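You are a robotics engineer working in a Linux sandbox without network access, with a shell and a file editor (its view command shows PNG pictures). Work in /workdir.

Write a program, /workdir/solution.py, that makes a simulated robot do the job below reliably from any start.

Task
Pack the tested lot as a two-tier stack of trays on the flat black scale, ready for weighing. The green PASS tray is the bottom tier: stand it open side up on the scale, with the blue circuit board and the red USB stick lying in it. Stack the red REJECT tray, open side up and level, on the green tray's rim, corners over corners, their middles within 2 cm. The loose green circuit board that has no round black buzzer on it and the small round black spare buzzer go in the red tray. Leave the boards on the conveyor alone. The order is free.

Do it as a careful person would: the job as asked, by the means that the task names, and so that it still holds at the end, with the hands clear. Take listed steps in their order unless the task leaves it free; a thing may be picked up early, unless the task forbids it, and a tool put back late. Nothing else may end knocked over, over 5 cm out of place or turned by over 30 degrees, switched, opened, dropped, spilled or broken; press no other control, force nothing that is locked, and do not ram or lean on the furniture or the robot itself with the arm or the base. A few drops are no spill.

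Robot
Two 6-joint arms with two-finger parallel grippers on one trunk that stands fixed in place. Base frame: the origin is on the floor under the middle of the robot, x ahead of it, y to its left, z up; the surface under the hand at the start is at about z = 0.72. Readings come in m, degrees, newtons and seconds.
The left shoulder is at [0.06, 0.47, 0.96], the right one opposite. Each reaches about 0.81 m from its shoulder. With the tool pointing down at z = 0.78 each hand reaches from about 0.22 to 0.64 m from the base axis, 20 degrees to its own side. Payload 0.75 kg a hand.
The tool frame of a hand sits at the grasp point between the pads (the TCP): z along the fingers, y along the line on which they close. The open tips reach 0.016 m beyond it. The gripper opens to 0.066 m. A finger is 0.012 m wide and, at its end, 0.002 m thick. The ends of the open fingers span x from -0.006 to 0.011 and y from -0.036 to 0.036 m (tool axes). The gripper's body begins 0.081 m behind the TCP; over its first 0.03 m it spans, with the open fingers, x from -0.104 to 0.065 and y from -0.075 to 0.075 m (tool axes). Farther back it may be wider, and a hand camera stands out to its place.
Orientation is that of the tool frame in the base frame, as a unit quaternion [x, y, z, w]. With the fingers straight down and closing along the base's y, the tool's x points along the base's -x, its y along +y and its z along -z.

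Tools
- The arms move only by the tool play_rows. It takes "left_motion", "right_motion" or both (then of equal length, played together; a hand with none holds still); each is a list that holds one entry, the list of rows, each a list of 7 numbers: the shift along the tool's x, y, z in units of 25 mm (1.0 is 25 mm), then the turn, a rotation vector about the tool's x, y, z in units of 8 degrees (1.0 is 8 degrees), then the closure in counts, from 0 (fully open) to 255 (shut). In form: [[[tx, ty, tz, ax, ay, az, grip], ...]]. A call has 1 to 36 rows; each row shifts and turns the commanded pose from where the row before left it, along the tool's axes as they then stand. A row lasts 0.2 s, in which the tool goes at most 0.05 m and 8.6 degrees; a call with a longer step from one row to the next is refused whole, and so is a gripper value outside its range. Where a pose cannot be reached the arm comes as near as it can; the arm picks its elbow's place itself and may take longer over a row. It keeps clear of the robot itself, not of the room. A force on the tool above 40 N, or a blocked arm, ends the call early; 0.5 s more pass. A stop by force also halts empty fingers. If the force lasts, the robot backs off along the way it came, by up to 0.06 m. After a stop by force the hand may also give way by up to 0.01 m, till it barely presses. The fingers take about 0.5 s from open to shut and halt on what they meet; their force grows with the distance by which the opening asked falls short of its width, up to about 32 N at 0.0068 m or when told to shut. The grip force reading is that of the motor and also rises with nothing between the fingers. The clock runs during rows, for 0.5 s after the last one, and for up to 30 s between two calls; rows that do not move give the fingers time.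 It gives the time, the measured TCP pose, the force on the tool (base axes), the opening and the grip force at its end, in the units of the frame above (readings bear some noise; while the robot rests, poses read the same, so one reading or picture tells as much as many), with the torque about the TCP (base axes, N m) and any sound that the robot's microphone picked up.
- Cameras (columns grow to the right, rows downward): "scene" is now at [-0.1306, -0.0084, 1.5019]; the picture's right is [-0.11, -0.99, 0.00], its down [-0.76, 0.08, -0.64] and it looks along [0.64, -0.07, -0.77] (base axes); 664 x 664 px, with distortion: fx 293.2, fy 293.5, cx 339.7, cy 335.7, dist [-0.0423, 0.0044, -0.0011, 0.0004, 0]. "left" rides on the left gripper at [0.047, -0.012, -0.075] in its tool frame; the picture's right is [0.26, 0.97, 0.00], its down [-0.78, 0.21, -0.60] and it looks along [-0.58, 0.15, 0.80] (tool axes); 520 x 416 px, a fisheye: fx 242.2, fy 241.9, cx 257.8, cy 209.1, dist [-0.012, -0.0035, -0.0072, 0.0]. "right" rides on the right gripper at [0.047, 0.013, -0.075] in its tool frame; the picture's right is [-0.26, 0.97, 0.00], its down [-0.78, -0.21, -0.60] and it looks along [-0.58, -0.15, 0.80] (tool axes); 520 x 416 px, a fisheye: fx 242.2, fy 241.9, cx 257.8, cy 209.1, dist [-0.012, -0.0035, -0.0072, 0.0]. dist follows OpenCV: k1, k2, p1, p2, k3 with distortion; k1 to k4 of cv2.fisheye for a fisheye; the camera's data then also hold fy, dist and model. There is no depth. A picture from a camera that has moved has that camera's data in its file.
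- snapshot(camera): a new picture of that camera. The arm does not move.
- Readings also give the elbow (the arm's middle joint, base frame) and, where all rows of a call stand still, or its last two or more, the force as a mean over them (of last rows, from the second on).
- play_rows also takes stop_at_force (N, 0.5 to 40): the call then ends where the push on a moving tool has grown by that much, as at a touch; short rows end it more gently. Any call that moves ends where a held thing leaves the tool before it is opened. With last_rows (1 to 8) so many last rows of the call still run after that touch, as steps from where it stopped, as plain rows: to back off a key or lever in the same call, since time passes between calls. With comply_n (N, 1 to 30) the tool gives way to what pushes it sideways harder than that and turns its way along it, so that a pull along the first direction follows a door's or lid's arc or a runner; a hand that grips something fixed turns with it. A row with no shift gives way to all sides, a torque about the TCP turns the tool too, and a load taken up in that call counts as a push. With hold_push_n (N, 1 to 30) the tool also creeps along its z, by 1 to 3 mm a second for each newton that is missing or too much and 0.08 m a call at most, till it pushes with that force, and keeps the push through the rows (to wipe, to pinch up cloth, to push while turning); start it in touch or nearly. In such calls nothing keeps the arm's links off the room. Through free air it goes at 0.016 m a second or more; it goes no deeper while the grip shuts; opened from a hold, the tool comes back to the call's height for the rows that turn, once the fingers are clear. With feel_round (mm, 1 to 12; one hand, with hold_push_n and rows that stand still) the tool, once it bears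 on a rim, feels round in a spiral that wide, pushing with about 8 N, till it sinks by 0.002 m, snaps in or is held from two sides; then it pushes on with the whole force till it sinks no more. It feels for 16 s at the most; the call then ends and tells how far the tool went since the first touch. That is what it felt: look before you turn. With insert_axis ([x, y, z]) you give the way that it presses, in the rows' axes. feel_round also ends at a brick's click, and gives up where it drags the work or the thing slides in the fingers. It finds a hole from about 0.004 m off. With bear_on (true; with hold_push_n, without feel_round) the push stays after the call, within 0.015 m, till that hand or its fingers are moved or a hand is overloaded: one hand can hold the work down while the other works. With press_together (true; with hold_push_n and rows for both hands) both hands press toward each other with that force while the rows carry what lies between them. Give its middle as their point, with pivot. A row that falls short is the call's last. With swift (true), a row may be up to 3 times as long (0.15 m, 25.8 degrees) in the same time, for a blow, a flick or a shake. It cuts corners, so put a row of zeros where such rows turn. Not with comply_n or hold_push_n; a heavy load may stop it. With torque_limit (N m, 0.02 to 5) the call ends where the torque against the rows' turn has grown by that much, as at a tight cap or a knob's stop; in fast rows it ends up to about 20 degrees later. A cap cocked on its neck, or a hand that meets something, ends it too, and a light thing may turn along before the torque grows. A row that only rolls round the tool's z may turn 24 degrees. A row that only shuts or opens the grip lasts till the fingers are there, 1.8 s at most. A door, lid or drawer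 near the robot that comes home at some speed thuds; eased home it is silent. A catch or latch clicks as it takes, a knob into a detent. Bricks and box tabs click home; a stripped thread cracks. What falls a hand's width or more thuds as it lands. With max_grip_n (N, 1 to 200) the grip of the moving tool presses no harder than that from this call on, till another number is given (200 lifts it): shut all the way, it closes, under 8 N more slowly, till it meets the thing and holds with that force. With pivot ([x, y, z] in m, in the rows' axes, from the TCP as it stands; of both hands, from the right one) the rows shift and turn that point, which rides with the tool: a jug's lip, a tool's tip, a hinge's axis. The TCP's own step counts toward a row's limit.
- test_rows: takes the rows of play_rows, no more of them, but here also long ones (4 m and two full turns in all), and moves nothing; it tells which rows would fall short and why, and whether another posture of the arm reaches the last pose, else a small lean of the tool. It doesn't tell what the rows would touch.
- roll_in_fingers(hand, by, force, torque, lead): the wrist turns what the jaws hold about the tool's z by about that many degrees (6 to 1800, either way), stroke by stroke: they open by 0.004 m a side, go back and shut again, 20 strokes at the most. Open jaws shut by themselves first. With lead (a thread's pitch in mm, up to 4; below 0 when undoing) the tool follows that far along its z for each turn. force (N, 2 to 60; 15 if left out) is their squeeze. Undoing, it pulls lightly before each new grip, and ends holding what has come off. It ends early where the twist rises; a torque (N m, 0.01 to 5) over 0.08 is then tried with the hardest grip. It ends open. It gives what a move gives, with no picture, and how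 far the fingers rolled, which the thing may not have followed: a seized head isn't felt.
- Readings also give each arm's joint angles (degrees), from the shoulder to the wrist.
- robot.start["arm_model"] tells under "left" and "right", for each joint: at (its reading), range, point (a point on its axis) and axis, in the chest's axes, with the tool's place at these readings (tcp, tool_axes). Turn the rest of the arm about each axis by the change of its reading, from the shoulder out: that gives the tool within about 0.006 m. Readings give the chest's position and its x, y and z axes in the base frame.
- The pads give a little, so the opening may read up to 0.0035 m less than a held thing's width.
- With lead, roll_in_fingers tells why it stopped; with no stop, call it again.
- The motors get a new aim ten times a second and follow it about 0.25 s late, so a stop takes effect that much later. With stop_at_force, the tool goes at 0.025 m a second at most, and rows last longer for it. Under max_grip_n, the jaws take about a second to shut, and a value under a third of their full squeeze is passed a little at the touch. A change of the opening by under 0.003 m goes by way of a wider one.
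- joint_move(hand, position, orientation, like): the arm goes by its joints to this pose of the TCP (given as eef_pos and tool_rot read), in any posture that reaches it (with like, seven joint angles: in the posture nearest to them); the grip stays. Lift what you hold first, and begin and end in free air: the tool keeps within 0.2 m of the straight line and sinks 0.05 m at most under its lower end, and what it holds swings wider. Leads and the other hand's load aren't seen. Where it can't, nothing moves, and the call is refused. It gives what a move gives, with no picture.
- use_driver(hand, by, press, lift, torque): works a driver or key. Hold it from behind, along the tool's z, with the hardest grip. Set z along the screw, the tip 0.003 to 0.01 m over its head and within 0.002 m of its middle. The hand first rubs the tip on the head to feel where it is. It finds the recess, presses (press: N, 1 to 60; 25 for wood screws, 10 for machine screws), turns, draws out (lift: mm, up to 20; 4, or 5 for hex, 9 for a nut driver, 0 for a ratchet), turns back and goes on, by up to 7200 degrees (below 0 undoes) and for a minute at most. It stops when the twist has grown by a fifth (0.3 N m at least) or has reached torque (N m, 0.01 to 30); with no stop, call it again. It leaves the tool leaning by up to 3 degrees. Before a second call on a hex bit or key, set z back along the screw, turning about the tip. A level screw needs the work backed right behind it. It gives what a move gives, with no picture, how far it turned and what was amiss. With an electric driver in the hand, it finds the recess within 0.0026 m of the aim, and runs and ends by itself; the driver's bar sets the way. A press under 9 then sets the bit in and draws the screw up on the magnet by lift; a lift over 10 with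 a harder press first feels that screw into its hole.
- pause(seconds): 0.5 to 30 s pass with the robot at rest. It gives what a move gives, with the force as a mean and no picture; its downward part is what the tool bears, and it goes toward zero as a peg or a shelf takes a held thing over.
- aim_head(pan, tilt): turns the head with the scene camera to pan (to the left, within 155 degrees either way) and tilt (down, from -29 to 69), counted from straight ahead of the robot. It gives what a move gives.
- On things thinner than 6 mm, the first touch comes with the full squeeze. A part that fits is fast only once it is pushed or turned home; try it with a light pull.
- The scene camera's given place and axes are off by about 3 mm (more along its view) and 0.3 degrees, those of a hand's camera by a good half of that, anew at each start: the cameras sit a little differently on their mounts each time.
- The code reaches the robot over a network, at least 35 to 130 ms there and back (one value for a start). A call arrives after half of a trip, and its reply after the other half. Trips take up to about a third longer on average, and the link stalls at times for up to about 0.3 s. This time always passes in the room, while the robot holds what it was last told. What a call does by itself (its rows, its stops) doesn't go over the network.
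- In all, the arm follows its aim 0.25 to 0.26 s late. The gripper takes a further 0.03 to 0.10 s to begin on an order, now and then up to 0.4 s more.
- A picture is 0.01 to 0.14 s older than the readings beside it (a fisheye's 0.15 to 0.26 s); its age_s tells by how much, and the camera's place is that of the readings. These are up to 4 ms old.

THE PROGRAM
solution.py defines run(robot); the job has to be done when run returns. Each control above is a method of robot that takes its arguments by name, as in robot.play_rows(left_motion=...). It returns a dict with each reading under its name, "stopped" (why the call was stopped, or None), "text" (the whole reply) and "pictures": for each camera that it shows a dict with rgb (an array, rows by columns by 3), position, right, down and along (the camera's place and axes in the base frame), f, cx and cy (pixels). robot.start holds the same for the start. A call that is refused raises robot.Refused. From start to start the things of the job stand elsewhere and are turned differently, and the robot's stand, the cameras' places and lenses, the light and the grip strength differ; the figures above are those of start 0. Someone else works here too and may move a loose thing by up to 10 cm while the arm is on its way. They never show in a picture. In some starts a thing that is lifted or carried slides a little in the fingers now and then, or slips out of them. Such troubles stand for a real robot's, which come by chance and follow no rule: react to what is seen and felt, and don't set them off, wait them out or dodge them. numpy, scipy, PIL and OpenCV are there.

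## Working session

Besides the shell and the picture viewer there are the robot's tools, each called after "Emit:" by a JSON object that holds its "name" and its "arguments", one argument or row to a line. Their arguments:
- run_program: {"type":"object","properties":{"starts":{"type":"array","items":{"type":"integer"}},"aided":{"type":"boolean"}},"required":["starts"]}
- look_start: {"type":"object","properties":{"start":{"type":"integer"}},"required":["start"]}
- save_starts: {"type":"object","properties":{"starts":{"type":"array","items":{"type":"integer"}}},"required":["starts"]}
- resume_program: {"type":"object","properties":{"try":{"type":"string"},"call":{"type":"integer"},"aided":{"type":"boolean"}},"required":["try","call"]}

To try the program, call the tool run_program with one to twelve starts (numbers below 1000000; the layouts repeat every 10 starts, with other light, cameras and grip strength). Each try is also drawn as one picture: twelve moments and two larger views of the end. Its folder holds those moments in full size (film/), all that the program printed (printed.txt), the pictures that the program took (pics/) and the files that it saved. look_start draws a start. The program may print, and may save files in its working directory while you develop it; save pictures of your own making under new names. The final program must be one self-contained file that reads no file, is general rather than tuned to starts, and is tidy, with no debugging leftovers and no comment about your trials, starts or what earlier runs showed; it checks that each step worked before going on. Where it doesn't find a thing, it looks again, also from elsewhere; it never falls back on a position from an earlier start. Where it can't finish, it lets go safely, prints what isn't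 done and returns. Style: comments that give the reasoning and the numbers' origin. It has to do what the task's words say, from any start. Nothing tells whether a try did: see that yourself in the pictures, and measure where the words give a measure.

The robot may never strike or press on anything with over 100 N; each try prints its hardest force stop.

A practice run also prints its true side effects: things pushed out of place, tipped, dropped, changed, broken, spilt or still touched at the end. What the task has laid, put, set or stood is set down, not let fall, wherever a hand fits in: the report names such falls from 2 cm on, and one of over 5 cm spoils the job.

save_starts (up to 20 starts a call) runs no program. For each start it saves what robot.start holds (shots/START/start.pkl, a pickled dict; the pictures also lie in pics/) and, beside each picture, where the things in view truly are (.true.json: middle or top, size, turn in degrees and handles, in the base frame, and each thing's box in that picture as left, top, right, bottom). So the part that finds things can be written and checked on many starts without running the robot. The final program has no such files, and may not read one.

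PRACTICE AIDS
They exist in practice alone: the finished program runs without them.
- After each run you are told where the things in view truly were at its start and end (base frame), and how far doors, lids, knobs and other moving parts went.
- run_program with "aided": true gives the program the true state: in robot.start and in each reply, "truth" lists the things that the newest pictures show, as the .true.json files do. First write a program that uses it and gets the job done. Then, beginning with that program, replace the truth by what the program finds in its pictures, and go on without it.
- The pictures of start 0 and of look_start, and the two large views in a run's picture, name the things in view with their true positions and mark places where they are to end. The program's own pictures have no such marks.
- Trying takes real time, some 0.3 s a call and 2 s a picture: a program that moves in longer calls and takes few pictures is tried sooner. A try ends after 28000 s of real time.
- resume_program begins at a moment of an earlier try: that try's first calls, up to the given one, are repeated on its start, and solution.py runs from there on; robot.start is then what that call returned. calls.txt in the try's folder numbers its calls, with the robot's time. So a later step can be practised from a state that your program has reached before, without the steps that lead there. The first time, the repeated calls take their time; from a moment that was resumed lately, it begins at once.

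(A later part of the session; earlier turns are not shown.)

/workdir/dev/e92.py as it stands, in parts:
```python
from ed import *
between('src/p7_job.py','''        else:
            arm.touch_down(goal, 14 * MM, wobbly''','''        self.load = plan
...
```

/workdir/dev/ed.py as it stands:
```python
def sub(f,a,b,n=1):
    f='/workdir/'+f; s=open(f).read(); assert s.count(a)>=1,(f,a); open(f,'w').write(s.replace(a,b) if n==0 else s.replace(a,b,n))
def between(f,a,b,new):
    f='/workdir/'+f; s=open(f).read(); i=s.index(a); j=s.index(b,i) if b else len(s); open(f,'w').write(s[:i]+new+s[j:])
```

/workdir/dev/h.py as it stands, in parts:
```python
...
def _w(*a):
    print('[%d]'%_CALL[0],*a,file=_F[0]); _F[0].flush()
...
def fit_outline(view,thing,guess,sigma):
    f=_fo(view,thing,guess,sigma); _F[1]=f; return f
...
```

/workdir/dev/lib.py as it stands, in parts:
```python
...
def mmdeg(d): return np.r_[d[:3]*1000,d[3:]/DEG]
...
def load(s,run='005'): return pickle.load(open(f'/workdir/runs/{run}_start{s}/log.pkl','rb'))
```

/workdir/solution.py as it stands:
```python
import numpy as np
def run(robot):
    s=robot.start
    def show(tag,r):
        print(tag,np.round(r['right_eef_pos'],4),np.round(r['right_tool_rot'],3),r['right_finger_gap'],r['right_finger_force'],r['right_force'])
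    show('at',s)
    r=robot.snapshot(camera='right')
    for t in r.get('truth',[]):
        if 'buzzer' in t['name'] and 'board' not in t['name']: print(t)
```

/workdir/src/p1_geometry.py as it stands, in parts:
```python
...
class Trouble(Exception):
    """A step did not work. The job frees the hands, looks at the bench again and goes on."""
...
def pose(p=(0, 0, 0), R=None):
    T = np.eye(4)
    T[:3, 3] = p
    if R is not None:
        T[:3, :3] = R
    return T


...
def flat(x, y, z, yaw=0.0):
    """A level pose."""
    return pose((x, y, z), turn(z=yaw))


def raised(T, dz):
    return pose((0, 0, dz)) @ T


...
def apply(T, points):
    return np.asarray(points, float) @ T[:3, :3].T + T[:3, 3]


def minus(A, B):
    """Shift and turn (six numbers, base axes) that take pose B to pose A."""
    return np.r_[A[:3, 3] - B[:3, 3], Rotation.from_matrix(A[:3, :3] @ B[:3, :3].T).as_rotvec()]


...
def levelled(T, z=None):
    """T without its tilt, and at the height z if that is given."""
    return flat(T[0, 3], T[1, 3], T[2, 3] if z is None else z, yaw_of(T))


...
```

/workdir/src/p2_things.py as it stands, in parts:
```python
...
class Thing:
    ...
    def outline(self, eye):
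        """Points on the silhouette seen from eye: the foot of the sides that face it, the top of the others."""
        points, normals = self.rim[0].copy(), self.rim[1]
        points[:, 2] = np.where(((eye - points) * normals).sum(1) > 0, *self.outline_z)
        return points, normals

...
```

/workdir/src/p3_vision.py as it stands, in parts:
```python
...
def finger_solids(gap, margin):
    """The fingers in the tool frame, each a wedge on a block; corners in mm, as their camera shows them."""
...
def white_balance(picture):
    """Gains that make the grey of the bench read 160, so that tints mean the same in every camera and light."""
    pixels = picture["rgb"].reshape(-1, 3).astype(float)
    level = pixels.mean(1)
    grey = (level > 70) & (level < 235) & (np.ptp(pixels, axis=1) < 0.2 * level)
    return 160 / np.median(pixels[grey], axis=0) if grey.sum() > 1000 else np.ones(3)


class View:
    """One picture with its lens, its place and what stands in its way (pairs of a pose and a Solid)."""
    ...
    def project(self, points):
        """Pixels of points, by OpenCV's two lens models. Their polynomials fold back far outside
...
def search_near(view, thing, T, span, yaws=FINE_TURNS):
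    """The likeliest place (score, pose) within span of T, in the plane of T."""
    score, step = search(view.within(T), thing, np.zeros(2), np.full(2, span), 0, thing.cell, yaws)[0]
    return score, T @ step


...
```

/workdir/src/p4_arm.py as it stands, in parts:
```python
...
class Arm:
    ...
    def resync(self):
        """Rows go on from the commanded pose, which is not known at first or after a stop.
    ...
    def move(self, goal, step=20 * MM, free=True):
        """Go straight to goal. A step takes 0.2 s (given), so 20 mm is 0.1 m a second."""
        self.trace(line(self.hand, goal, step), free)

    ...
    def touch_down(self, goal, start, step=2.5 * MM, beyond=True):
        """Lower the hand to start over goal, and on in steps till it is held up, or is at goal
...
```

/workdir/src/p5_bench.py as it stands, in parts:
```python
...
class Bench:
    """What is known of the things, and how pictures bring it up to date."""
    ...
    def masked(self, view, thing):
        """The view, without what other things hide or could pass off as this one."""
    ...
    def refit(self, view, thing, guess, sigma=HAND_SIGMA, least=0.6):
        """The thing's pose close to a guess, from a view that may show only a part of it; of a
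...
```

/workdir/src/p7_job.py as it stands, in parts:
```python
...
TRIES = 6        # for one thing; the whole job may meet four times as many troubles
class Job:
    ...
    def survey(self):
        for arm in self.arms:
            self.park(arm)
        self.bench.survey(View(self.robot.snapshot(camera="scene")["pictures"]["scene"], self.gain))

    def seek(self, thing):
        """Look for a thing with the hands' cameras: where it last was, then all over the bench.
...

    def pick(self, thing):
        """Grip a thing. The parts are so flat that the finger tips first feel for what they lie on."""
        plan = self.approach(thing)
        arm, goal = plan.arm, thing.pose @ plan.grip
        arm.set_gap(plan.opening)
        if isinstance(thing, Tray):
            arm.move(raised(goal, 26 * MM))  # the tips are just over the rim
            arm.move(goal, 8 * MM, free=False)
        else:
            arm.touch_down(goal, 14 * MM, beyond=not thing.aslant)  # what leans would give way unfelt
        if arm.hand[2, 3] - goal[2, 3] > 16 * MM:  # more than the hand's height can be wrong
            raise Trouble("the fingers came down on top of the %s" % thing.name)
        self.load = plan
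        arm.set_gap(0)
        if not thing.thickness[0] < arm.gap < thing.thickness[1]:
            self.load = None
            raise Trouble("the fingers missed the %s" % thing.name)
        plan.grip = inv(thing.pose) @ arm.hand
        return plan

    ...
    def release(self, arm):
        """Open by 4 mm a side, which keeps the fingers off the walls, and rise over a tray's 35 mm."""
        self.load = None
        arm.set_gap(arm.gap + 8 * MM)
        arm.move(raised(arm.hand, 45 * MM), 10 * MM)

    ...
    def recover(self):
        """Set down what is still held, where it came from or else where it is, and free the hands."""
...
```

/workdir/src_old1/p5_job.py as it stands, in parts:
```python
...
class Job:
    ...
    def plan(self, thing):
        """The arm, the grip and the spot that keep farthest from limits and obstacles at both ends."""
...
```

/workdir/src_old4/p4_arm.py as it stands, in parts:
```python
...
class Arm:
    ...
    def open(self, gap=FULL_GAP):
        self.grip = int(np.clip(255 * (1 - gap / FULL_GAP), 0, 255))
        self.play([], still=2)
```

Emit:
{"name": "resume_program", "arguments": {
  "try": "033_start4766",
  "call": 154,
  "aided": true
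}}

```text
start 4766: the program ran to its end; ended at 327 s after 1 calls; force stops 0; side effects: none; picture: runs/035_start4766/film.png
truly, at the start (base frame, m): pass tray middle [0.383, 0.231, 0.737], turned 100.0 degrees; kitchen scale pan top [0.428, 0.041, 0.738], turned -90.0 degrees; circuit board middle [0.546, 0.221, 0.727], turned 145.0 degrees; pass tray top [0.383, 0.231, 0.723], turned 100.0 degrees; usb stick middle [0.52, -0.351, 0.724], turned -8.0 degrees; reject tray middle [0.377, -0.272, 0.737], turned -90.0 degrees; circuit board without a buzzer middle [0.473, 0.396, 0.726], turned -7.0 degrees; reject tray top [0.377, -0.272, 0.723], turned -90.0 degrees; spare buzzer middle [0.526, -0.144, 0.725], turned 100.0 degrees; kitchen scale tare button middle [0.324, -0.014, 0.739], slid to -0.0 (shut 0.0, open 0.002); kitchen scale middle [0.41, 0.041, 0.729], turned -90.0 degrees; black stop button middle [0.6, 0.33, 0.779], slid to -0.0 (shut 0.0, open 0.005); green start button middle [0.6, 0.39, 0.779], slid to -0.0 (shut 0.0, open 0.005); number five board carrier middle [0.63, 0.091, 0.733], turned 0.0 degrees; right switch lead middle [0.774, -0.233, 0.853]; right cylinder cable middle [0.782, -0.191, 0.851]
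truly, at the end (base frame, m): pass tray middle [0.42, 0.041, 0.755], turned 90.0 degrees; kitchen scale pan top [0.428, 0.041, 0.738], turned -90.0 degrees; circuit board middle [0.422, 0.064, 0.749], turned -1.0 degrees; pass tray top [0.42, 0.041, 0.741], turned 90.0 degrees; usb stick middle [0.41, -0.004, 0.746], turned -1.0 degrees; reject tray middle [0.421, 0.043, 0.79], turned -90.0 degrees; circuit board without a buzzer middle [0.473, 0.396, 0.726], turned -7.0 degrees; reject tray top [0.421, 0.043, 0.776], turned -90.0 degrees; spare buzzer middle [0.526, -0.144, 0.725], turned 100.0 degrees; kitchen scale middle [0.41, 0.041, 0.729], turned -90.0 degrees; kitchen scale tare button middle [0.324, -0.014, 0.739], slid to -0.0 (shut 0.0, open 0.002); number five board carrier middle [0.63, 0.091, 0.733], turned 0.0 degrees; right amplifier lead middle [0.786, -0.057, 0.814]; right cylinder cable middle [0.782, -0.191, 0.851]; right switch lead middle [0.774, -0.233, 0.853]; station selector middle [0.6, 0.455, 0.784], turned to 60.0 degrees (shut 0.0, open 120.0)
truly, parts that move: kitchen scale tare button slides from 0 (shut) to 2 (open) mm: -0 at the start, -0 to -0 on the way, -0 at the end; black stop button slides from 0 (shut) to 5 (open) mm: -0 at the start, -0 to -0 on the way, -0 at the end; green start button slides from 0 (shut) to 5 (open) mm: -0 at the start, -0 to -0 on the way, -0 at the end; station selector turns from 0 (shut) to 120 (open) degrees: 60 at the start, 60 to 60 on the way, 60 at the end; speed dial turns from 0 (shut) to 120 (open) degrees: 60 at the start, 60 to 60 on the way, 60 at the end; direction switch turns from 0 (shut) to 90 (open) degrees: 90 at the start, 90 to 90 on the way, 90 at the end; main switch turns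 from 0 (shut) to 90 (open) degrees: 90 at the start, 90 to 90 on the way, 90 at the end; red emergency stop slides from 0 (shut) to 8 (open) mm: 0 at the start, 0 to 0 on the way, 0 at the end
at [ 0.5351 -0.137   0.739 ] [-0.504  0.859  0.046  0.071] 0.0297 0.0 [17.3, 9.7, -2.7]
{'name': 'spare buzzer', 'centre': [0.526, -0.144, 0.725], 'size': [0.013, 0.013, 0.01], 'yaw': 100.0, 'tilt': 0, 'foot_top_z': [0.72, 0.73]}
```

```bash
cd /workdir && ls runs/035_start4766/pics; python3 -c "
import cv2,glob
f=sorted(glob.glob('runs/035_start4766/pics/*right.png'))[-1]; print(f)
im=cv2.imread(f); cv2.imwrite('v/a.png',cv2.resize(im[60:300,120:400],None,fx=4,fy=4,interpolation=cv2.INTER_CUBIC))"
```

```text
187_right.json
187_right.png
runs/035_start4766/pics/187_right.png
```

View /workdir/v/a.png

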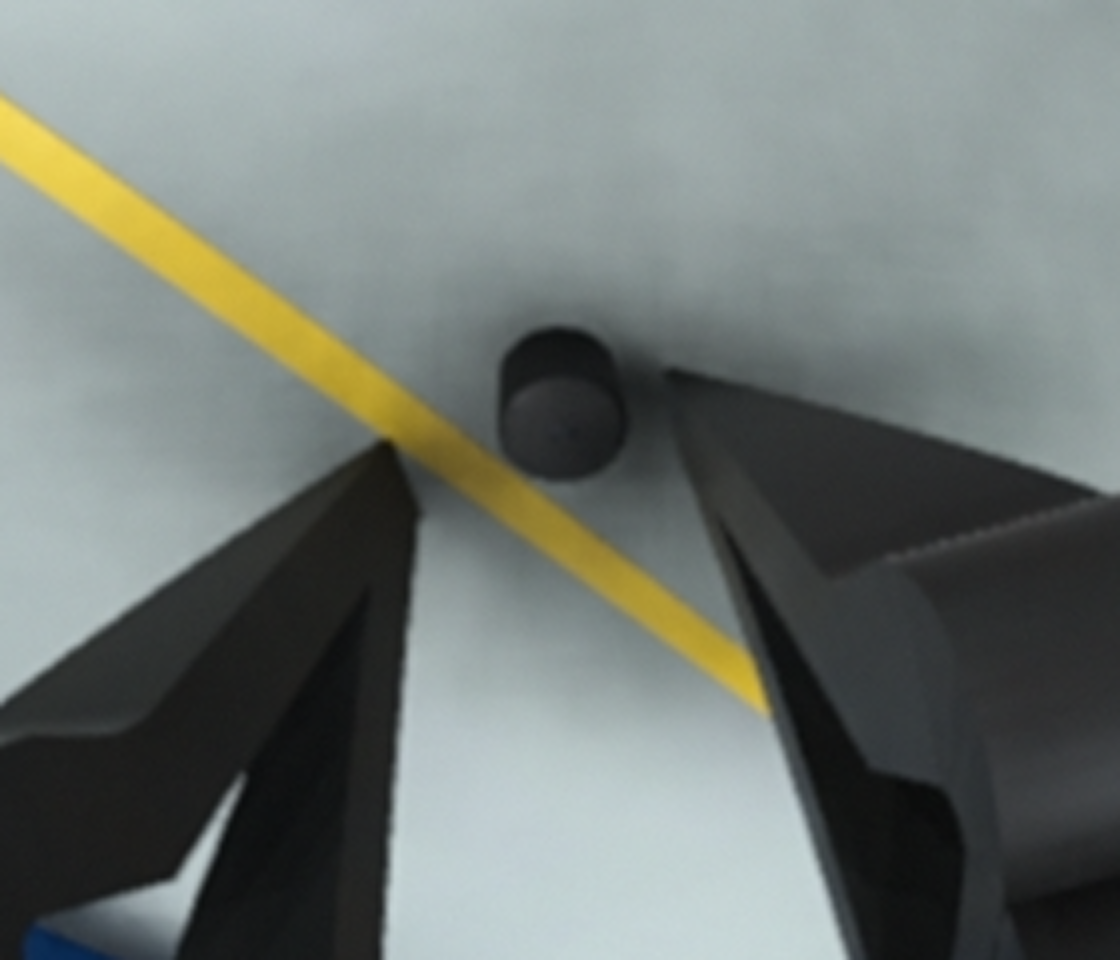

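```bash
cd /workdir/dev && cat > b1.py <<'E'
from lib import *
d='/workdir/runs/035_start4766/pics/187_right'
P=json.load(open(d+'.json')); P['rgb']=cv2.imread(d+'.png')[...,::-1].copy()
S=json.load(open('/workdir/runs/033_start4766/pics/000_right.json')); S['rgb']=cv2.imread('/workdir/runs/033_start4766/pics/000_right.png')[...,::-1].copy()
v=View(P,white_balance(S))
hand=pose([0.5351,-0.137,0.739],Rotation.from_quat([-0.504,0.859,0.046,0.071]).as_matrix())
print('mount',(inv(hand)@v.place)[:3,3]*1000)
v.blockers=[(hand,s) for s in finger_solids(0.0297,3*MM)]
b=Bench(); t=b.buzzer
mid=apply(hand,(1*MM,0,16*MM)); G=flat(*mid); G[2,3]-=1*MM
for sig in (SCENE_SIGMA,HAND_SIGMA):
    T=b.refit(v,t,G,sig); f=fit_outline(v,t,T,sig)
    print(f.shown,f.count,'in tool',apply(inv(hand),T[:3,3])*1000,mmdeg(minus(T,G)))
im=cv2.resize(P['rgb'][60:300,120:400,::-1].copy(),None,fx=4,fy=4,interpolation=cv2.INTER_CUBIC)
def dot(p,c):
    for a in v.project(np.array(p)): cv2.circle(im,tuple(np.round((a-(120,60)+.5)*4-.5).astype(int)),3,c,-1)
T=b.refit(v,t,G,SCENE_SIGMA)
dot(apply(T,t.outline(apply(inv(T),v.place[:3,3]))[0]),(0,255,255))
dot(apply(hand,np.array([(x,y,16) for x in (-6,1,8) for y in (-14.85,0,14.85)])*MM),(255,0,255))
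cv2.imwrite('../v/a.png',im)
E
python3 b1.py
```

```text
mount [ 48.3  13.2 -76.2]
24 15 in tool [ 8.6  3.4 15.7] [-6.6 -4.9 -0.   0.  -0.  -0. ]
24 24 in tool [ 7.3  3.  19.4] [-5.4 -3.5 -3.4  0.5  0.3  0. ]
```

View /workdir/v/a.png

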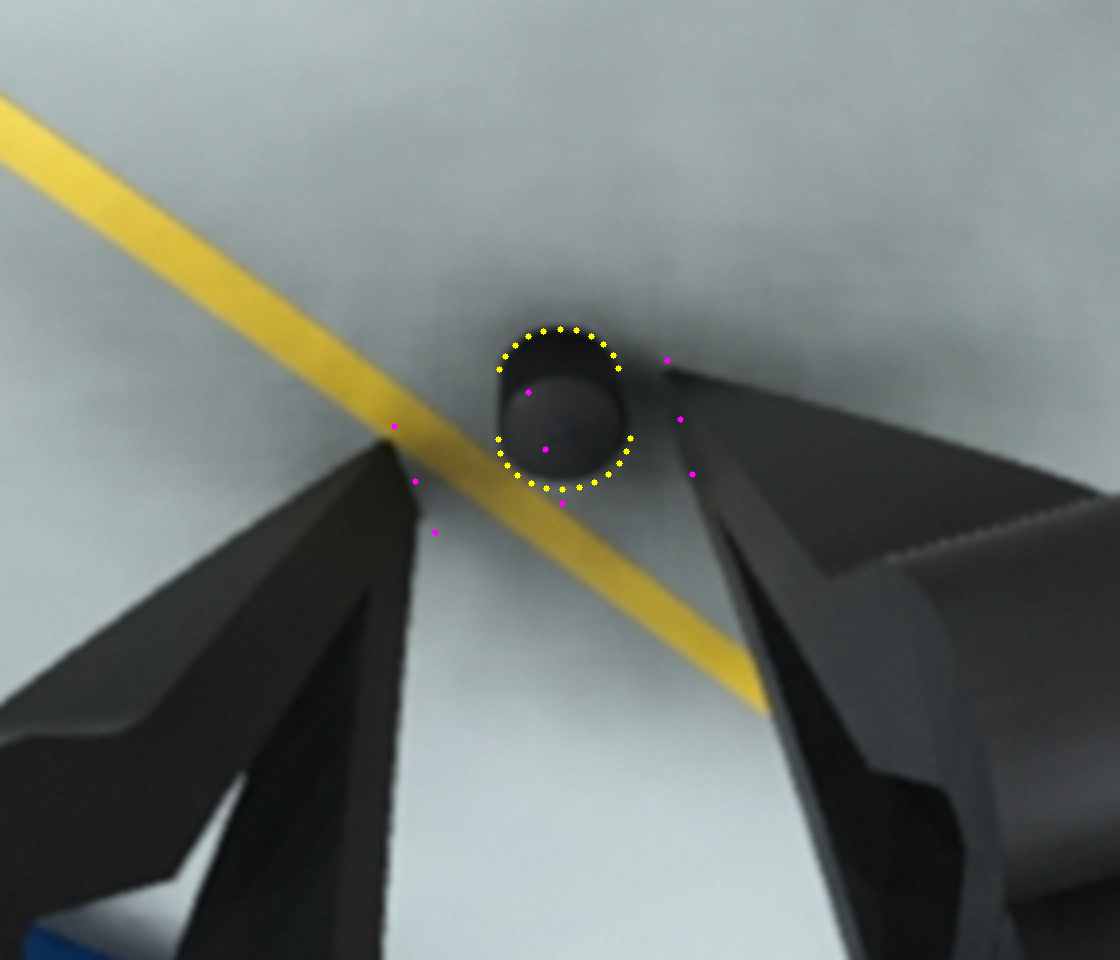

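```bash
cd /workdir/dev && python3 - <<'E'
from ed import *
sub('src/p7_job.py','''    def pick(self, thing):
''','''    def straddle(self, plan):
        """With the open finger tips down, see that the buzzer stands between the pads' middles, and
        aim anew till it does. They are 12 mm wide (given), and their edges would squeeze it out."""
        arm, thing = plan.arm, plan.thing
        aim = thing.pose @ plan.grip
        for _ in range(TRIES):
            view, middle = arm.view(), levelled(plan.held)
            T = self.bench.refit(view, thing, middle)
            if T is None:
                break
            # It is too small for a picture to tell its distance well, but the touch has told that.
            off, sight = (T - middle)[:3, 3], (T - view.place)[:3, 3]
            off -= sight * off[2] / sight[2]
            if (np.abs(off @ arm.hand[:3, :2]) < (2.5 * MM, 5 * MM)).all():
                thing.put(pose(off) @ middle)
                return
            aim = pose(off + (0, 0, arm.hand[2, 3] - aim[2, 3])) @ aim
            arm.move(raised(aim, 30 * MM))
            arm.touch_down(aim, 14 * MM)
        raise Trouble("the fingers do not get round the buzzer")

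    def pick(self, thing):
''')
sub('src/p7_job.py','''            raise Trouble("the fingers came down on top of the %s" % thing.name)
''','''            raise Trouble("the fingers came down on top of the %s" % thing.name)
        if isinstance(thing, Buzzer):
            self.straddle(plan)
''')
E
cat > buz.py <<'E'

# ======== buzzer test ========
_rf=Bench.refit
def _rf2(b,v,t,g,*a,**k):
    T=_rf(b,v,t,g,*a,**k)
    if _ST and t is b.buzzer:
        arm=_ST[0].arm; s,U=search_near(b.masked(v,t),t,g,10*MM)
        if T is not None:
            off,sight=(T-g)[:3,3],(T-v.place)[:3,3]; dz=off[2]; off=off-sight*off[2]/sight[2]
            _w('STRADDLE',off@arm.hand[:3,:2]*1000,'dz %.1f'%(dz*1000),'search %.2f'%s,(U-g)[:3,3]@arm.hand[:3,:2]*1000,'share %.2f/%d'%(_F[1].share,_F[1].shown))
        else: _w('STRADDLE None')
    return T
Bench.refit=_rf2; _ST=[]
_sd=Job.straddle
def _sd2(j,p):
    _ST[:]=[p]; _w('BEGIN')
    try: _sd(j,p)
    finally: _ST.clear()
Job.straddle=_sd2
def _work(j):
    j.robot.aim_head(pan=0,tilt=55)
    for a in j.arms: a.resync()
    for i in range(4):
        try:
            j.survey(); t=j.bench.buzzer
            if t.pose is None: j.seek(t)
            p=j.pick(t); j.failed+= [p,p]
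            p.arm.move(raised(p.arm.hand,30*MM)); _w('held gap %.1f'%(p.arm.gap*1000))
            p.arm.touch_down(t.pose@p.grip,12*MM); j.release(p.arm)
        except Trouble: j.recover()
Job.work=_work
E
cd .. && cat src/p*.py dev/h.py dev/buz.py > solution.py && python3 -m py_compile solution.py
```

```text
(no output)
```

Emit:
{"name": "run_program", "arguments": {
  "starts": [4766,122,140,143,144,149],
  "aided": true
}}

```text
start 4766: the program ran to its end; ended at 294 s after 184 calls; force stops 0; side effects: none; picture: runs/036_start4766/film.png
truly, at the start (base frame, m): pass tray middle [0.383, 0.231, 0.737], turned 100.0 degrees; kitchen scale pan top [0.428, 0.041, 0.738], turned -90.0 degrees; circuit board middle [0.546, 0.221, 0.727], turned 145.0 degrees; pass tray top [0.383, 0.231, 0.723], turned 100.0 degrees; usb stick middle [0.52, -0.351, 0.724], turned -8.0 degrees; reject tray middle [0.377, -0.272, 0.737], turned -90.0 degrees; circuit board without a buzzer middle [0.473, 0.396, 0.726], turned -7.0 degrees; reject tray top [0.377, -0.272, 0.723], turned -90.0 degrees; spare buzzer middle [0.526, -0.144, 0.725], turned 100.0 degrees; kitchen scale tare button middle [0.324, -0.014, 0.739], slid to -0.0 (shut 0.0, open 0.002); kitchen scale middle [0.41, 0.041, 0.729], turned -90.0 degrees; black stop button middle [0.6, 0.33, 0.779], slid to -0.0 (shut 0.0, open 0.005); green start button middle [0.6, 0.39, 0.779], slid to -0.0 (shut 0.0, open 0.005); number five board carrier middle [0.63, 0.091, 0.733], turned 0.0 degrees; right switch lead middle [0.774, -0.233, 0.853]; right cylinder cable middle [0.782, -0.191, 0.851]
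truly, at the end (base frame, m): pass tray middle [0.383, 0.231, 0.737], turned 100.0 degrees; kitchen scale pan top [0.428, 0.041, 0.738], turned -90.0 degrees; circuit board middle [0.546, 0.221, 0.727], turned 145.0 degrees; pass tray top [0.383, 0.231, 0.723], turned 100.0 degrees; usb stick middle [0.52, -0.351, 0.724], turned -8.0 degrees; reject tray middle [0.377, -0.272, 0.737], turned -90.0 degrees; circuit board without a buzzer middle [0.473, 0.396, 0.726], turned -7.0 degrees; reject tray top [0.377, -0.272, 0.723], turned -90.0 degrees; spare buzzer middle [0.525, -0.141, 0.725], turned 100.0 degrees; kitchen scale middle [0.41, 0.041, 0.729], turned -90.0 degrees; kitchen scale tare button middle [0.324, -0.014, 0.739], slid to -0.0 (shut 0.0, open 0.002); number five board carrier middle [0.63, 0.091, 0.733], turned 0.0 degrees; right cylinder cable middle [0.782, -0.191, 0.851]; right switch lead middle [0.774, -0.233, 0.853]; right amplifier lead middle [0.786, -0.057, 0.814]; station selector middle [0.6, 0.455, 0.784], turned to 60.0 degrees (shut 0.0, open 120.0)
truly, parts that move: kitchen scale tare button slides from 0 (shut) to 2 (open) mm: -0 at the start, -0 to -0 on the way, -0 at the end; black stop button slides from 0 (shut) to 5 (open) mm: -0 at the start, -0 to -0 on the way, -0 at the end; green start button slides from 0 (shut) to 5 (open) mm: -0 at the start, -0 to -0 on the way, -0 at the end; station selector turns from 0 (shut) to 120 (open) degrees: 60 at the start, 60 to 60 on the way, 60 at the end; speed dial turns from 0 (shut) to 120 (open) degrees: 60 at the start, 60 to 60 on the way, 60 at the end; direction switch turns from 0 (shut) to 90 (open) degrees: 90 at the start, 90 to 90 on the way, 90 at the end; main switch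 turns from 0 (shut) to 90 (open) degrees: 90 at the start, 90 to 90 on the way, 90 at the end; red emergency stop slides from 0 (shut) to 8 (open) mm: 0 at the start, 0 to 0 on the way, 0 at the end
Not done: putting the buzzer in the red tray.
Not done: putting the green tray on the scale.
Not done: putting the USB stick in the green tray.
Not done: putting the blue board in the green tray.
Not done: putting the red tray on the green tray.
Not done: putting the green board in the red tray.

start 122: the program ran to its end; ended at 309 s after 171 calls; force stops 0; side effects: none; picture: runs/036_start122/film.png
truly, at the start (base frame, m): pass tray middle [0.294, 0.134, 0.737], turned -89.0 degrees; kitchen scale pan top [0.378, -0.082, 0.738], turned -90.0 degrees; circuit board middle [0.457, 0.101, 0.727], turned 148.0 degrees; pass tray top [0.294, 0.134, 0.723], turned -89.0 degrees; usb stick middle [0.575, -0.283, 0.724], turned -105.0 degrees; reject tray middle [0.365, -0.406, 0.737], turned -90.0 degrees; circuit board without a buzzer middle [0.407, 0.346, 0.726], turned -90.0 degrees; reject tray top [0.365, -0.406, 0.723], turned -90.0 degrees; spare buzzer middle [0.565, -0.17, 0.725], turned -38.0 degrees; kitchen scale tare button middle [0.274, -0.137, 0.739], slid to -0.0 (shut 0.0, open 0.002); kitchen scale middle [0.36, -0.082, 0.729], turned -90.0 degrees; black stop button middle [0.55, 0.28, 0.779], slid to -0.0 (shut 0.0, open 0.005); number five board carrier middle [0.58, -0.032, 0.733], turned 0.0 degrees; right switch lead middle [0.724, -0.283, 0.853]; right cylinder cable middle [0.732, -0.241, 0.851]; green start button middle [0.55, 0.34, 0.779], slid to -0.0 (shut 0.0, open 0.005)
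truly, at the end (base frame, m): pass tray middle [0.294, 0.134, 0.737], turned -89.0 degrees; kitchen scale pan top [0.378, -0.082, 0.738], turned -90.0 degrees; circuit board middle [0.457, 0.101, 0.727], turned 148.0 degrees; pass tray top [0.294, 0.134, 0.723], turned -89.0 degrees; usb stick middle [0.575, -0.283, 0.724], turned -105.0 degrees; reject tray middle [0.365, -0.406, 0.737], turned -90.0 degrees; circuit board without a buzzer middle [0.407, 0.346, 0.726], turned -90.0 degrees; reject tray top [0.365, -0.406, 0.723], turned -90.0 degrees; spare buzzer middle [0.572, -0.164, 0.725], turned -37.0 degrees; number five board carrier middle [0.58, -0.032, 0.733], turned 0.0 degrees; right amplifier lead middle [0.736, -0.107, 0.814]; right cylinder cable middle [0.732, -0.241, 0.851]; right switch lead middle [0.724, -0.283, 0.853]; kitchen scale middle [0.36, -0.082, 0.729], turned -90.0 degrees; kitchen scale tare button middle [0.274, -0.137, 0.739], slid to -0.0 (shut 0.0, open 0.002); left second amplifier lead middle [0.741, 0.083, 0.846]
truly, parts that move: kitchen scale tare button slides from 0 (shut) to 2 (open) mm: -0 at the start, -0 to -0 on the way, -0 at the end; black stop button slides from 0 (shut) to 5 (open) mm: -0 at the start, -0 to -0 on the way, -0 at the end; green start button slides from 0 (shut) to 5 (open) mm: -0 at the start, -0 to -0 on the way, -0 at the end; speed dial turns from 0 (shut) to 120 (open) degrees: 60 at the start, 60 to 60 on the way, 60 at the end; station selector turns from 0 (shut) to 120 (open) degrees: 60 at the start, 60 to 60 on the way, 60 at the end; direction switch turns from 0 (shut) to 90 (open) degrees: 90 at the start, 90 to 90 on the way, 90 at the end; main switch turns from 0 (shut) to 90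 (open) degrees: 90 at the start, 90 to 90 on the way, 90 at the end; right near clamp jaw slides from 0 (shut) to 60 (open) mm: 0.3 at the start, 0.3 to 0.3 on the way, 0.3 at the end
Not done: putting the buzzer in the red tray.
Not done: putting the green tray on the scale.
Not done: putting the USB stick in the green tray.
Not done: putting the blue board in the green tray.
Not done: putting the red tray on the green tray.
Not done: putting the green board in the red tray.

start 140: the program ran to its end; ended at 272 s after 165 calls; force stops 0; side effects: none; picture: runs/036_start140/film.png
truly, at the start (base frame, m): pass tray middle [0.38, 0.102, 0.737], turned -90.0 degrees; kitchen scale pan top [0.428, -0.098, 0.738], turned -90.0 degrees; circuit board middle [0.546, 0.141, 0.727], turned -89.0 degrees; pass tray top [0.38, 0.102, 0.723], turned -90.0 degrees; usb stick middle [0.474, -0.226, 0.724], turned 5.0 degrees; reject tray middle [0.378, -0.402, 0.737], turned -90.0 degrees; circuit board without a buzzer middle [0.337, 0.368, 0.726], turned -82.0 degrees; reject tray top [0.378, -0.402, 0.723], turned -90.0 degrees; spare buzzer middle [0.612, -0.239, 0.725], turned -11.0 degrees; kitchen scale tare button middle [0.324, -0.153, 0.739], slid to -0.0 (shut 0.0, open 0.002); kitchen scale middle [0.41, -0.098, 0.729], turned -90.0 degrees; right switch lead middle [0.774, -0.233, 0.853]; right cylinder cable middle [0.782, -0.191, 0.851]; right fibre loop middle [0.79, -0.29, 0.829]; number five board carrier middle [0.63, -0.048, 0.733], turned 0.0 degrees; right near clamp jaw middle [0.839, -0.215, 0.87], slid to 0.0003 (shut 0.0, open 0.06)
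truly, at the end (base frame, m): pass tray middle [0.38, 0.102, 0.737], turned -90.0 degrees; kitchen scale pan top [0.428, -0.098, 0.738], turned -90.0 degrees; circuit board middle [0.546, 0.141, 0.727], turned -89.0 degrees; pass tray top [0.38, 0.102, 0.723], turned -90.0 degrees; usb stick middle [0.474, -0.226, 0.724], turned 5.0 degrees; reject tray middle [0.378, -0.402, 0.737], turned -90.0 degrees; circuit board without a buzzer middle [0.337, 0.368, 0.726], turned -82.0 degrees; reject tray top [0.378, -0.402, 0.723], turned -90.0 degrees; right switch lead middle [0.774, -0.233, 0.853]; right cylinder cable middle [0.782, -0.191, 0.851]; number five board carrier middle [0.63, -0.048, 0.733], turned 0.0 degrees; right amplifier lead middle [0.786, -0.057, 0.814]; kitchen scale middle [0.41, -0.098, 0.729], turned -90.0 degrees; kitchen scale tare button middle [0.324, -0.153, 0.739], slid to -0.0 (shut 0.0, open 0.002); number one board carrier middle [0.953, -0.135, 0.863], turned -90.0 degrees; circuit board middle [0.953, -0.135, 0.878], turned -90.0 degrees
truly, parts that move: kitchen scale tare button slides from 0 (shut) to 2 (open) mm: -0 at the start, -0 to -0 on the way, -0 at the end; right near clamp jaw slides from 0 (shut) to 60 (open) mm: 0.3 at the start, 0.3 to 0.3 on the way, 0.3 at the end; station selector turns from 0 (shut) to 120 (open) degrees: 60 at the start, 60 to 60 on the way, 60 at the end; green start button slides from 0 (shut) to 5 (open) mm: -0 at the start, -0 to -0 on the way, -0 at the end; speed dial turns from 0 (shut) to 120 (open) degrees: 60 at the start, 60 to 60 on the way, 60 at the end; black stop button slides from 0 (shut) to 5 (open) mm: -0 at the start, -0 to -0 on the way, -0 at the end; direction switch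 turns from 0 (shut) to 90 (open) degrees: 90 at the start, 90 to 90 on the way, 90 at the end
Not done: putting the buzzer in the red tray.
Not done: putting the green tray on the scale.
Not done: putting the USB stick in the green tray.
Not done: putting the blue board in the green tray.
Not done: putting the red tray on the green tray.
Not done: putting the green board in the red tray.

start 143: the program ran to its end; ended at 284 s after 167 calls; force stops 0; side effects: none; picture: runs/036_start143/film.png
truly, at the start (base frame, m): pass tray middle [0.294, 0.219, 0.737], turned 76.0 degrees; kitchen scale pan top [0.378, 0.023, 0.738], turned -90.0 degrees; circuit board middle [0.45, 0.228, 0.727], turned 155.0 degrees; pass tray top [0.294, 0.219, 0.723], turned 76.0 degrees; usb stick middle [0.375, -0.301, 0.724], turned 65.0 degrees; reject tray middle [0.3, -0.158, 0.737], turned -90.0 degrees; circuit board without a buzzer middle [0.392, 0.421, 0.726], turned -134.0 degrees; reject tray top [0.3, -0.158, 0.723], turned -90.0 degrees; spare buzzer middle [0.562, -0.117, 0.725], turned 47.0 degrees; green start button middle [0.55, 0.34, 0.779], slid to -0.0 (shut 0.0, open 0.005); station selector middle [0.55, 0.405, 0.784], turned to 60.0 degrees (shut 0.0, open 120.0); black stop button middle [0.55, 0.28, 0.779], slid to -0.0 (shut 0.0, open 0.005); speed dial middle [0.55, 0.475, 0.784], turned to 60.0 degrees (shut 0.0, open 120.0); red emergency stop middle [0.645, 0.285, 0.799], slid to 0.0 (shut 0.0, open 0.008); kitchen scale tare button middle [0.274, -0.032, 0.739], slid to -0.0 (shut 0.0, open 0.002); direction switch middle [0.55, 0.545, 0.784], turned to 90.0 degrees (shut 0.0, open 90.0)
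truly, at the end (base frame, m): pass tray middle [0.294, 0.219, 0.737], turned 76.0 degrees; kitchen scale pan top [0.378, 0.023, 0.738], turned -90.0 degrees; circuit board middle [0.45, 0.228, 0.727], turned 155.0 degrees; pass tray top [0.294, 0.219, 0.723], turned 76.0 degrees; usb stick middle [0.375, -0.301, 0.724], turned 65.0 degrees; reject tray middle [0.3, -0.158, 0.737], turned -90.0 degrees; circuit board without a buzzer middle [0.392, 0.421, 0.726], turned -134.0 degrees; reject tray top [0.3, -0.158, 0.723], turned -90.0 degrees; spare buzzer middle [0.559, -0.121, 0.725], turned 49.0 degrees; right amplifier lead middle [0.736, -0.107, 0.814]; number five board carrier middle [0.58, 0.073, 0.733], turned 0.0 degrees; right cylinder cable middle [0.732, -0.241, 0.851]; right switch lead middle [0.724, -0.283, 0.853]; kitchen scale middle [0.36, 0.023, 0.729], turned -90.0 degrees; right fibre loop middle [0.74, -0.34, 0.829]; kitchen scale tare button middle [0.274, -0.032, 0.739], slid to -0.0 (shut 0.0, open 0.002)
truly, parts that move: green start button slides from 0 (shut) to 5 (open) mm: -0 at the start, -0 to -0 on the way, -0 at the end; station selector turns from 0 (shut) to 120 (open) degrees: 60 at the start, 60 to 60 on the way, 60 at the end; black stop button slides from 0 (shut) to 5 (open) mm: -0 at the start, -0 to -0 on the way, -0 at the end; speed dial turns from 0 (shut) to 120 (open) degrees: 60 at the start, 60 to 60 on the way, 60 at the end; red emergency stop slides from 0 (shut) to 8 (open) mm: 0 at the start, 0 to 0 on the way, 0 at the end; kitchen scale tare button slides from 0 (shut) to 2 (open) mm: -0 at the start, -0 to -0 on the way, -0 at the end; direction switch turns from 0 (shut) to 90 (open) degrees: 90 at the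 start, 90 to 90 on the way, 90 at the end; main switch turns from 0 (shut) to 90 (open) degrees: 90 at the start, 90 to 90 on the way, 90 at the end
Not done: putting the buzzer in the red tray.
Not done: putting the green tray on the scale.
Not done: putting the USB stick in the green tray.
Not done: putting the blue board in the green tray.
Not done: putting the red tray on the green tray.
Not done: putting the green board in the red tray.

start 144: the program ran to its end; ended at 286 s after 179 calls; force stops 0; side effects: none; picture: runs/036_start144/film.png
truly, at the start (base frame, m): pass tray middle [0.38, 0.154, 0.737], turned -90.0 degrees; kitchen scale pan top [0.428, -0.046, 0.738], turned -90.0 degrees; circuit board middle [0.495, 0.171, 0.727], turned 0.0 degrees; pass tray top [0.38, 0.154, 0.723], turned -90.0 degrees; usb stick middle [0.571, -0.342, 0.724], turned 155.0 degrees; reject tray middle [0.36, -0.314, 0.737], turned -90.0 degrees; circuit board without a buzzer middle [0.414, 0.321, 0.726], turned 144.0 degrees; reject tray top [0.36, -0.314, 0.723], turned -90.0 degrees; spare buzzer middle [0.55, -0.109, 0.725], turned -87.0 degrees; kitchen scale tare button middle [0.324, -0.101, 0.739], slid to -0.0 (shut 0.0, open 0.002); kitchen scale middle [0.41, -0.046, 0.729], turned -90.0 degrees; black stop button middle [0.6, 0.33, 0.779], slid to -0.0 (shut 0.0, open 0.005); number five board carrier middle [0.63, 0.004, 0.733], turned 0.0 degrees; right switch lead middle [0.774, -0.233, 0.853]; right cylinder cable middle [0.782, -0.191, 0.851]; green start button middle [0.6, 0.39, 0.779], slid to -0.0 (shut 0.0, open 0.005)
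truly, at the end (base frame, m): pass tray middle [0.38, 0.154, 0.737], turned -90.0 degrees; kitchen scale pan top [0.428, -0.046, 0.738], turned -90.0 degrees; circuit board middle [0.495, 0.171, 0.727], turned 0.0 degrees; pass tray top [0.38, 0.154, 0.723], turned -90.0 degrees; usb stick middle [0.571, -0.342, 0.724], turned 155.0 degrees; reject tray middle [0.36, -0.314, 0.737], turned -90.0 degrees; circuit board without a buzzer middle [0.414, 0.321, 0.726], turned 144.0 degrees; reject tray top [0.36, -0.314, 0.723], turned -90.0 degrees; spare buzzer middle [0.56, -0.108, 0.725], turned -91.0 degrees; number five board carrier middle [0.63, 0.004, 0.733], turned 0.0 degrees; kitchen scale middle [0.41, -0.046, 0.729], turned -90.0 degrees; kitchen scale tare button middle [0.324, -0.101, 0.739], slid to -0.0 (shut 0.0, open 0.002); right amplifier lead middle [0.786, -0.057, 0.814]; right cylinder cable middle [0.782, -0.191, 0.851]; right switch lead middle [0.774, -0.233, 0.853]; station selector middle [0.6, 0.455, 0.784], turned to 60.0 degrees (shut 0.0, open 120.0)
truly, parts that move: kitchen scale tare button slides from 0 (shut) to 2 (open) mm: -0 at the start, -0 to -0 on the way, -0 at the end; black stop button slides from 0 (shut) to 5 (open) mm: -0 at the start, -0 to -0 on the way, -0 at the end; green start button slides from 0 (shut) to 5 (open) mm: -0 at the start, -0 to -0 on the way, -0 at the end; station selector turns from 0 (shut) to 120 (open) degrees: 60 at the start, 60 to 60 on the way, 60 at the end; speed dial turns from 0 (shut) to 120 (open) degrees: 60 at the start, 60 to 60 on the way, 60 at the end; direction switch turns from 0 (shut) to 90 (open) degrees: 90 at the start, 90 to 90 on the way, 90 at the end; right near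 clamp jaw slides from 0 (shut) to 60 (open) mm: 0.3 at the start, 0.3 to 0.3 on the way, 0.3 at the end
Not done: putting the buzzer in the red tray.
Not done: putting the green tray on the scale.
Not done: putting the USB stick in the green tray.
Not done: putting the blue board in the green tray.
Not done: putting the red tray on the green tray.
Not done: putting the green board in the red tray.

start 149: the program ran to its end; ended at 275 s after 162 calls; force stops 0; side effects: none; picture: runs/036_start149/film.png
truly, at the start (base frame, m): pass tray middle [0.347, 0.221, 0.737], turned -107.0 degrees; kitchen scale pan top [0.395, 0.0, 0.738], turned -90.0 degrees; circuit board middle [0.597, 0.196, 0.727], turned -130.0 degrees; pass tray top [0.347, 0.221, 0.723], turned -107.0 degrees; usb stick middle [0.568, -0.347, 0.724], turned 168.0 degrees; reject tray middle [0.36, -0.296, 0.737], turned -90.0 degrees; circuit board without a buzzer middle [0.477, 0.331, 0.726], turned 7.0 degrees; reject tray top [0.36, -0.296, 0.723], turned -90.0 degrees; spare buzzer middle [0.401, -0.111, 0.725], turned 0.0 degrees; kitchen scale middle [0.377, 0.0, 0.729], turned -90.0 degrees; kitchen scale tare button middle [0.291, -0.055, 0.739], slid to -0.0 (shut 0.0, open 0.002); black stop button middle [0.6, 0.33, 0.779], slid to -0.0 (shut 0.0, open 0.005); green start button middle [0.6, 0.39, 0.779], slid to -0.0 (shut 0.0, open 0.005); station selector middle [0.6, 0.455, 0.784], turned to 60.0 degrees (shut 0.0, open 120.0); red emergency stop middle [0.695, 0.335, 0.799], slid to 0.0 (shut 0.0, open 0.008); number five board carrier middle [0.597, 0.05, 0.733], turned 0.0 degrees
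truly, at the end (base frame, m): pass tray middle [0.347, 0.221, 0.737], turned -107.0 degrees; kitchen scale pan top [0.395, 0.0, 0.738], turned -90.0 degrees; circuit board middle [0.597, 0.196, 0.727], turned -130.0 degrees; pass tray top [0.347, 0.221, 0.723], turned -107.0 degrees; usb stick middle [0.568, -0.347, 0.724], turned 168.0 degrees; reject tray middle [0.36, -0.296, 0.737], turned -90.0 degrees; circuit board without a buzzer middle [0.477, 0.331, 0.726], turned 7.0 degrees; reject tray top [0.36, -0.296, 0.723], turned -90.0 degrees; spare buzzer middle [0.405, -0.106, 0.725], turned 0.0 degrees; kitchen scale middle [0.377, 0.0, 0.729], turned -90.0 degrees; kitchen scale tare button middle [0.291, -0.055, 0.739], slid to -0.0 (shut 0.0, open 0.002); number five board carrier middle [0.597, 0.05, 0.733], turned 0.0 degrees; station selector middle [0.6, 0.455, 0.784], turned to 60.0 degrees (shut 0.0, open 120.0); green start button middle [0.6, 0.39, 0.779], slid to -0.0 (shut 0.0, open 0.005); speed dial middle [0.6, 0.525, 0.784], turned to 60.0 degrees (shut 0.0, open 120.0); right amplifier lead middle [0.786, -0.057, 0.814]
truly, parts that move: kitchen scale tare button slides from 0 (shut) to 2 (open) mm: -0 at the start, -0 to -0 on the way, -0 at the end; black stop button slides from 0 (shut) to 5 (open) mm: -0 at the start, -0 to -0 on the way, -0 at the end; green start button slides from 0 (shut) to 5 (open) mm: -0 at the start, -0 to -0 on the way, -0 at the end; station selector turns from 0 (shut) to 120 (open) degrees: 60 at the start, 60 to 60 on the way, 60 at the end; red emergency stop slides from 0 (shut) to 8 (open) mm: 0 at the start, 0 to 0 on the way, 0 at the end; speed dial turns from 0 (shut) to 120 (open) degrees: 60 at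 the start, 60 to 60 on the way, 60 at the end; direction switch turns from 0 (shut) to 90 (open) degrees: 90 at the start, 90 to 90 on the way, 90 at the end; main switch turns from 0 (shut) to 90 (open) degrees: 90 at the start, 90 to 90 on the way, 90 at the end
Not done: putting the buzzer in the red tray.
Not done: putting the green tray on the scale.
Not done: putting the USB stick in the green tray.
Not done: putting the blue board in the green tray.
Not done: putting the red tray on the green tray.
Not done: putting the green board in the red tray.
```

```bash
cd /workdir; for d in runs/036_*; do echo "== $d"; grep "STRADDLE\|TROUBLE\|PLAN\|picked" $d/log.txt | sed 's/^\[[0-9]*\] //; s/ spot.*//; s/STRADDLE/   /' | cut -c1-120; done
```

```text
== runs/036_start122
PLAN buzzer right lean -14 [-4.2  2.4 17. ]
    [ 0.7 -1.1] dz -1.2 search 0.31 [ 0.4 -1.4] share 1.00/24
picked buzzer gap 11.6
PLAN buzzer right lean -14 [-2.4 -4.2 17. ]
    [ 3.  -1.2] dz -1.2 search 0.27 [ 2.5 -1.5] share 1.00/24
    [-1.5 -0.4] dz -2.0 search 0.34 [-1.3 -0.4] share 1.00/24
picked buzzer gap 11.6
PLAN buzzer right lean 28 [-5.7  3.3 17.9]
    [ 5.3 -0.4] dz -4.5 search 0.28 [ 7.1 -0. ] share 1.00/24
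    [1.  0.8] dz -5.4 search 0.39 [3.6 1.1] share 1.00/24
picked buzzer gap 10.1
PLAN buzzer right lean 28 [-3.3 -5.7 17.9]
    [ 4.5 -1.3] dz -4.9 search 0.10 [ 5.9 -0.4] share 1.00/24
    [ 0.5 -0.6] dz -5.2 search 0.26 [ 2.  -0.1] share 1.00/24
picked buzzer gap 9.9
== runs/036_start140
PLAN buzzer right lean 28 [-6.6  0.  17.9]
    [ 2.8 -1.9] dz -0.6 search 0.06 [ 6.1 -3. ] share 1.00/24
    [-1.9  1.5] dz -1.8 search 0.39 [-0.9  2. ] share 1.00/24
picked buzzer gap 10.6
PLAN buzzer right lean -28 [-8.4  0.  16.9]
    [-1.2  5.8] dz 5.6 search 0.11 [-3.5  6. ] share 1.00/22
    [ 3.  -2.1] dz 4.5 search 0.08 [ 0.9 -3. ] share 1.00/24
    [-0.2 -0.2] dz 2.2 search 0.14 [-1.8  1. ] share 1.00/24
picked buzzer gap 11.6
PLAN buzzer right lean 28 [-6.6  0.  17.9]
    [ 2.9 -2.1] dz -0.7 search 0.08 [ 6.2 -4. ] share 1.00/24
    [-1.1 -0.1] dz -0.7 search 0.30 [0. 1.] share 1.00/24
picked buzzer gap 11.5
PLAN buzzer right lean -28 [-8.4  0.  16.9]
TROUBLE the buzzer is not where it was seen
== runs/036_start143
PLAN buzzer right lean 14 [-1.5  2.5 17.5]
    [5.6 0.6] dz -5.5 search 0.21 [8.2 1.4] share 1.00/24
    [ 1.6 -0.7] dz -5.9 search 0.19 [ 2.6 -0.7] share 1.00/24
picked buzzer gap 11.1
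PLAN buzzer right lean -14 [ 0.   4.8 17. ]
    [ 0.3 -4. ] dz -1.6 search 0.26 [-0. -3.] share 1.00/24
picked buzzer gap 11.6
PLAN buzzer right lean -14 [-4.2  2.4 17. ]
    [ 2.6 -3.9] dz -1.6 search 0.26 [ 1.6 -3.2] share 1.00/24
    [-2.3  1.2] dz -2.4 search 0.32 [-2.   2.4] share 1.00/24
picked buzzer gap 11.7
PLAN buzzer right lean 21 [-4.8  0.  17.8]
PLAN buzzer right lean 14 [-1.5  2.5 17.5]
    [5.  2.1] dz -5.3 search 0.27 [8.  3.6] share 1.00/24
    [-0.2 -0.7] dz -5.8 search 0.20 [ 0.5 -0.9] share 1.00/24
picked buzzer gap 11.0
== runs/036_start144
PLAN buzzer right lean 14 [ 0.   2.9 17.5]
    [10.9 -2.9] dz -4.8 search 0.25 [ 9.6 -3. ] share 1.00/24
    [-8.6  4.6] dz -2.3 search 0.40 [-7.8  4. ] share 1.00/24
    [ 3.7 -0.2] dz -6.1 search 0.34 [ 3.9 -0. ] share 1.00/24
    [-1.8  0.4] dz -2.6 search 0.37 [-1.  1.] share 1.00/24
picked buzzer gap 11.2
PLAN buzzer right lean -14 [ 0.   4.8 17. ]
    [-0.3 -4.7] dz 1.5 search 0.21 [ 0. -4.] share 1.00/24
picked buzzer gap 11.3
PLAN buzzer right lean 14 [-2.5  1.5 17.5]
    [2.1 2. ] dz -3.0 search 0.28 [4.9 2.8] share 1.00/24
picked buzzer gap 11.6
PLAN buzzer right lean -21 [-5.8  3.3 17.1]
    [ 0.5 -7.2] dz 2.3 search 0.23 [-1.2 -6.2] share 1.00/21
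    [-0.   2.2] dz 3.3 search 0.16 [-1.5  3.2] share 1.00/24
picked buzzer gap 11.7
== runs/036_start149
PLAN buzzer right lean -0 [ 1. -0. 16.]
    [5.9 1.5] dz -2.6 search 0.07 [5. 3.] share 1.00/24
    [0.1 1.3] dz -4.1 search 0.26 [0. 2.] share 1.00/24
picked buzzer gap 11.5
PLAN buzzer right lean -0 [-1.  0. 16.]
    [-0.6  2.6] dz -3.2 search 0.22 [1. 2.] share 1.00/24
picked buzzer gap 11.5
PLAN buzzer right lean -28 [-7.3 -4.2 16.9]
    [-2.   1.3] dz 1.3 search 0.08 [-4.5  2.8] share 1.00/24
picked buzzer gap 11.2
PLAN buzzer right lean -0 [ 1. -0. 16.]
    [4.1 0.3] dz -2.2 search 0.02 [4. 1.] share 0.96/24
    [0.8 1.9] dz -2.9 search 0.15 [1. 2.] share 1.00/24
picked buzzer gap 11.4
== runs/036_start4766
PLAN buzzer right lean -0 [ 1. -0. 16.]
    [4.4 1.2] dz -4.7 search 0.31 [5. 2.] share 1.00/24
    [-1.8 -4.3] dz -4.4 search 0.36 [-1. -4.] share 0.96/24
picked buzzer gap 11.4
PLAN buzzer right lean -0 [-0.9 -0.5 16. ]
    [1.8 0.7] dz -3.7 search 0.19 [ 2.7 -0.7] share 1.00/24
picked buzzer gap 11.5
PLAN buzzer right lean -0 [ 0.5  0.9 16. ]
    [5.4 0.1] dz -4.2 search 0.35 [5.8 0.1] share 1.00/24
    [ 1.3 -0.5] dz -4.2 search 0.36 [ 1.7 -1. ] share 1.00/24
picked buzzer gap 11.5
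PLAN buzzer right lean -0 [-0. -1. 16.]
    [ 4.2 -0.3] dz -4.9 search 0.20 [7. 1.] share 1.00/24
    [-3.   1.1] dz -4.7 search 0.23 [0. 2.] share 1.00/24
    [ 3.3 -2.2] dz -4.6 search 0.20 [ 6. -2.] share 1.00/24
    [-0.8  1.7] dz -5.2 search 0.24 [2. 2.] share 1.00/24
picked buzzer gap 11.5
```

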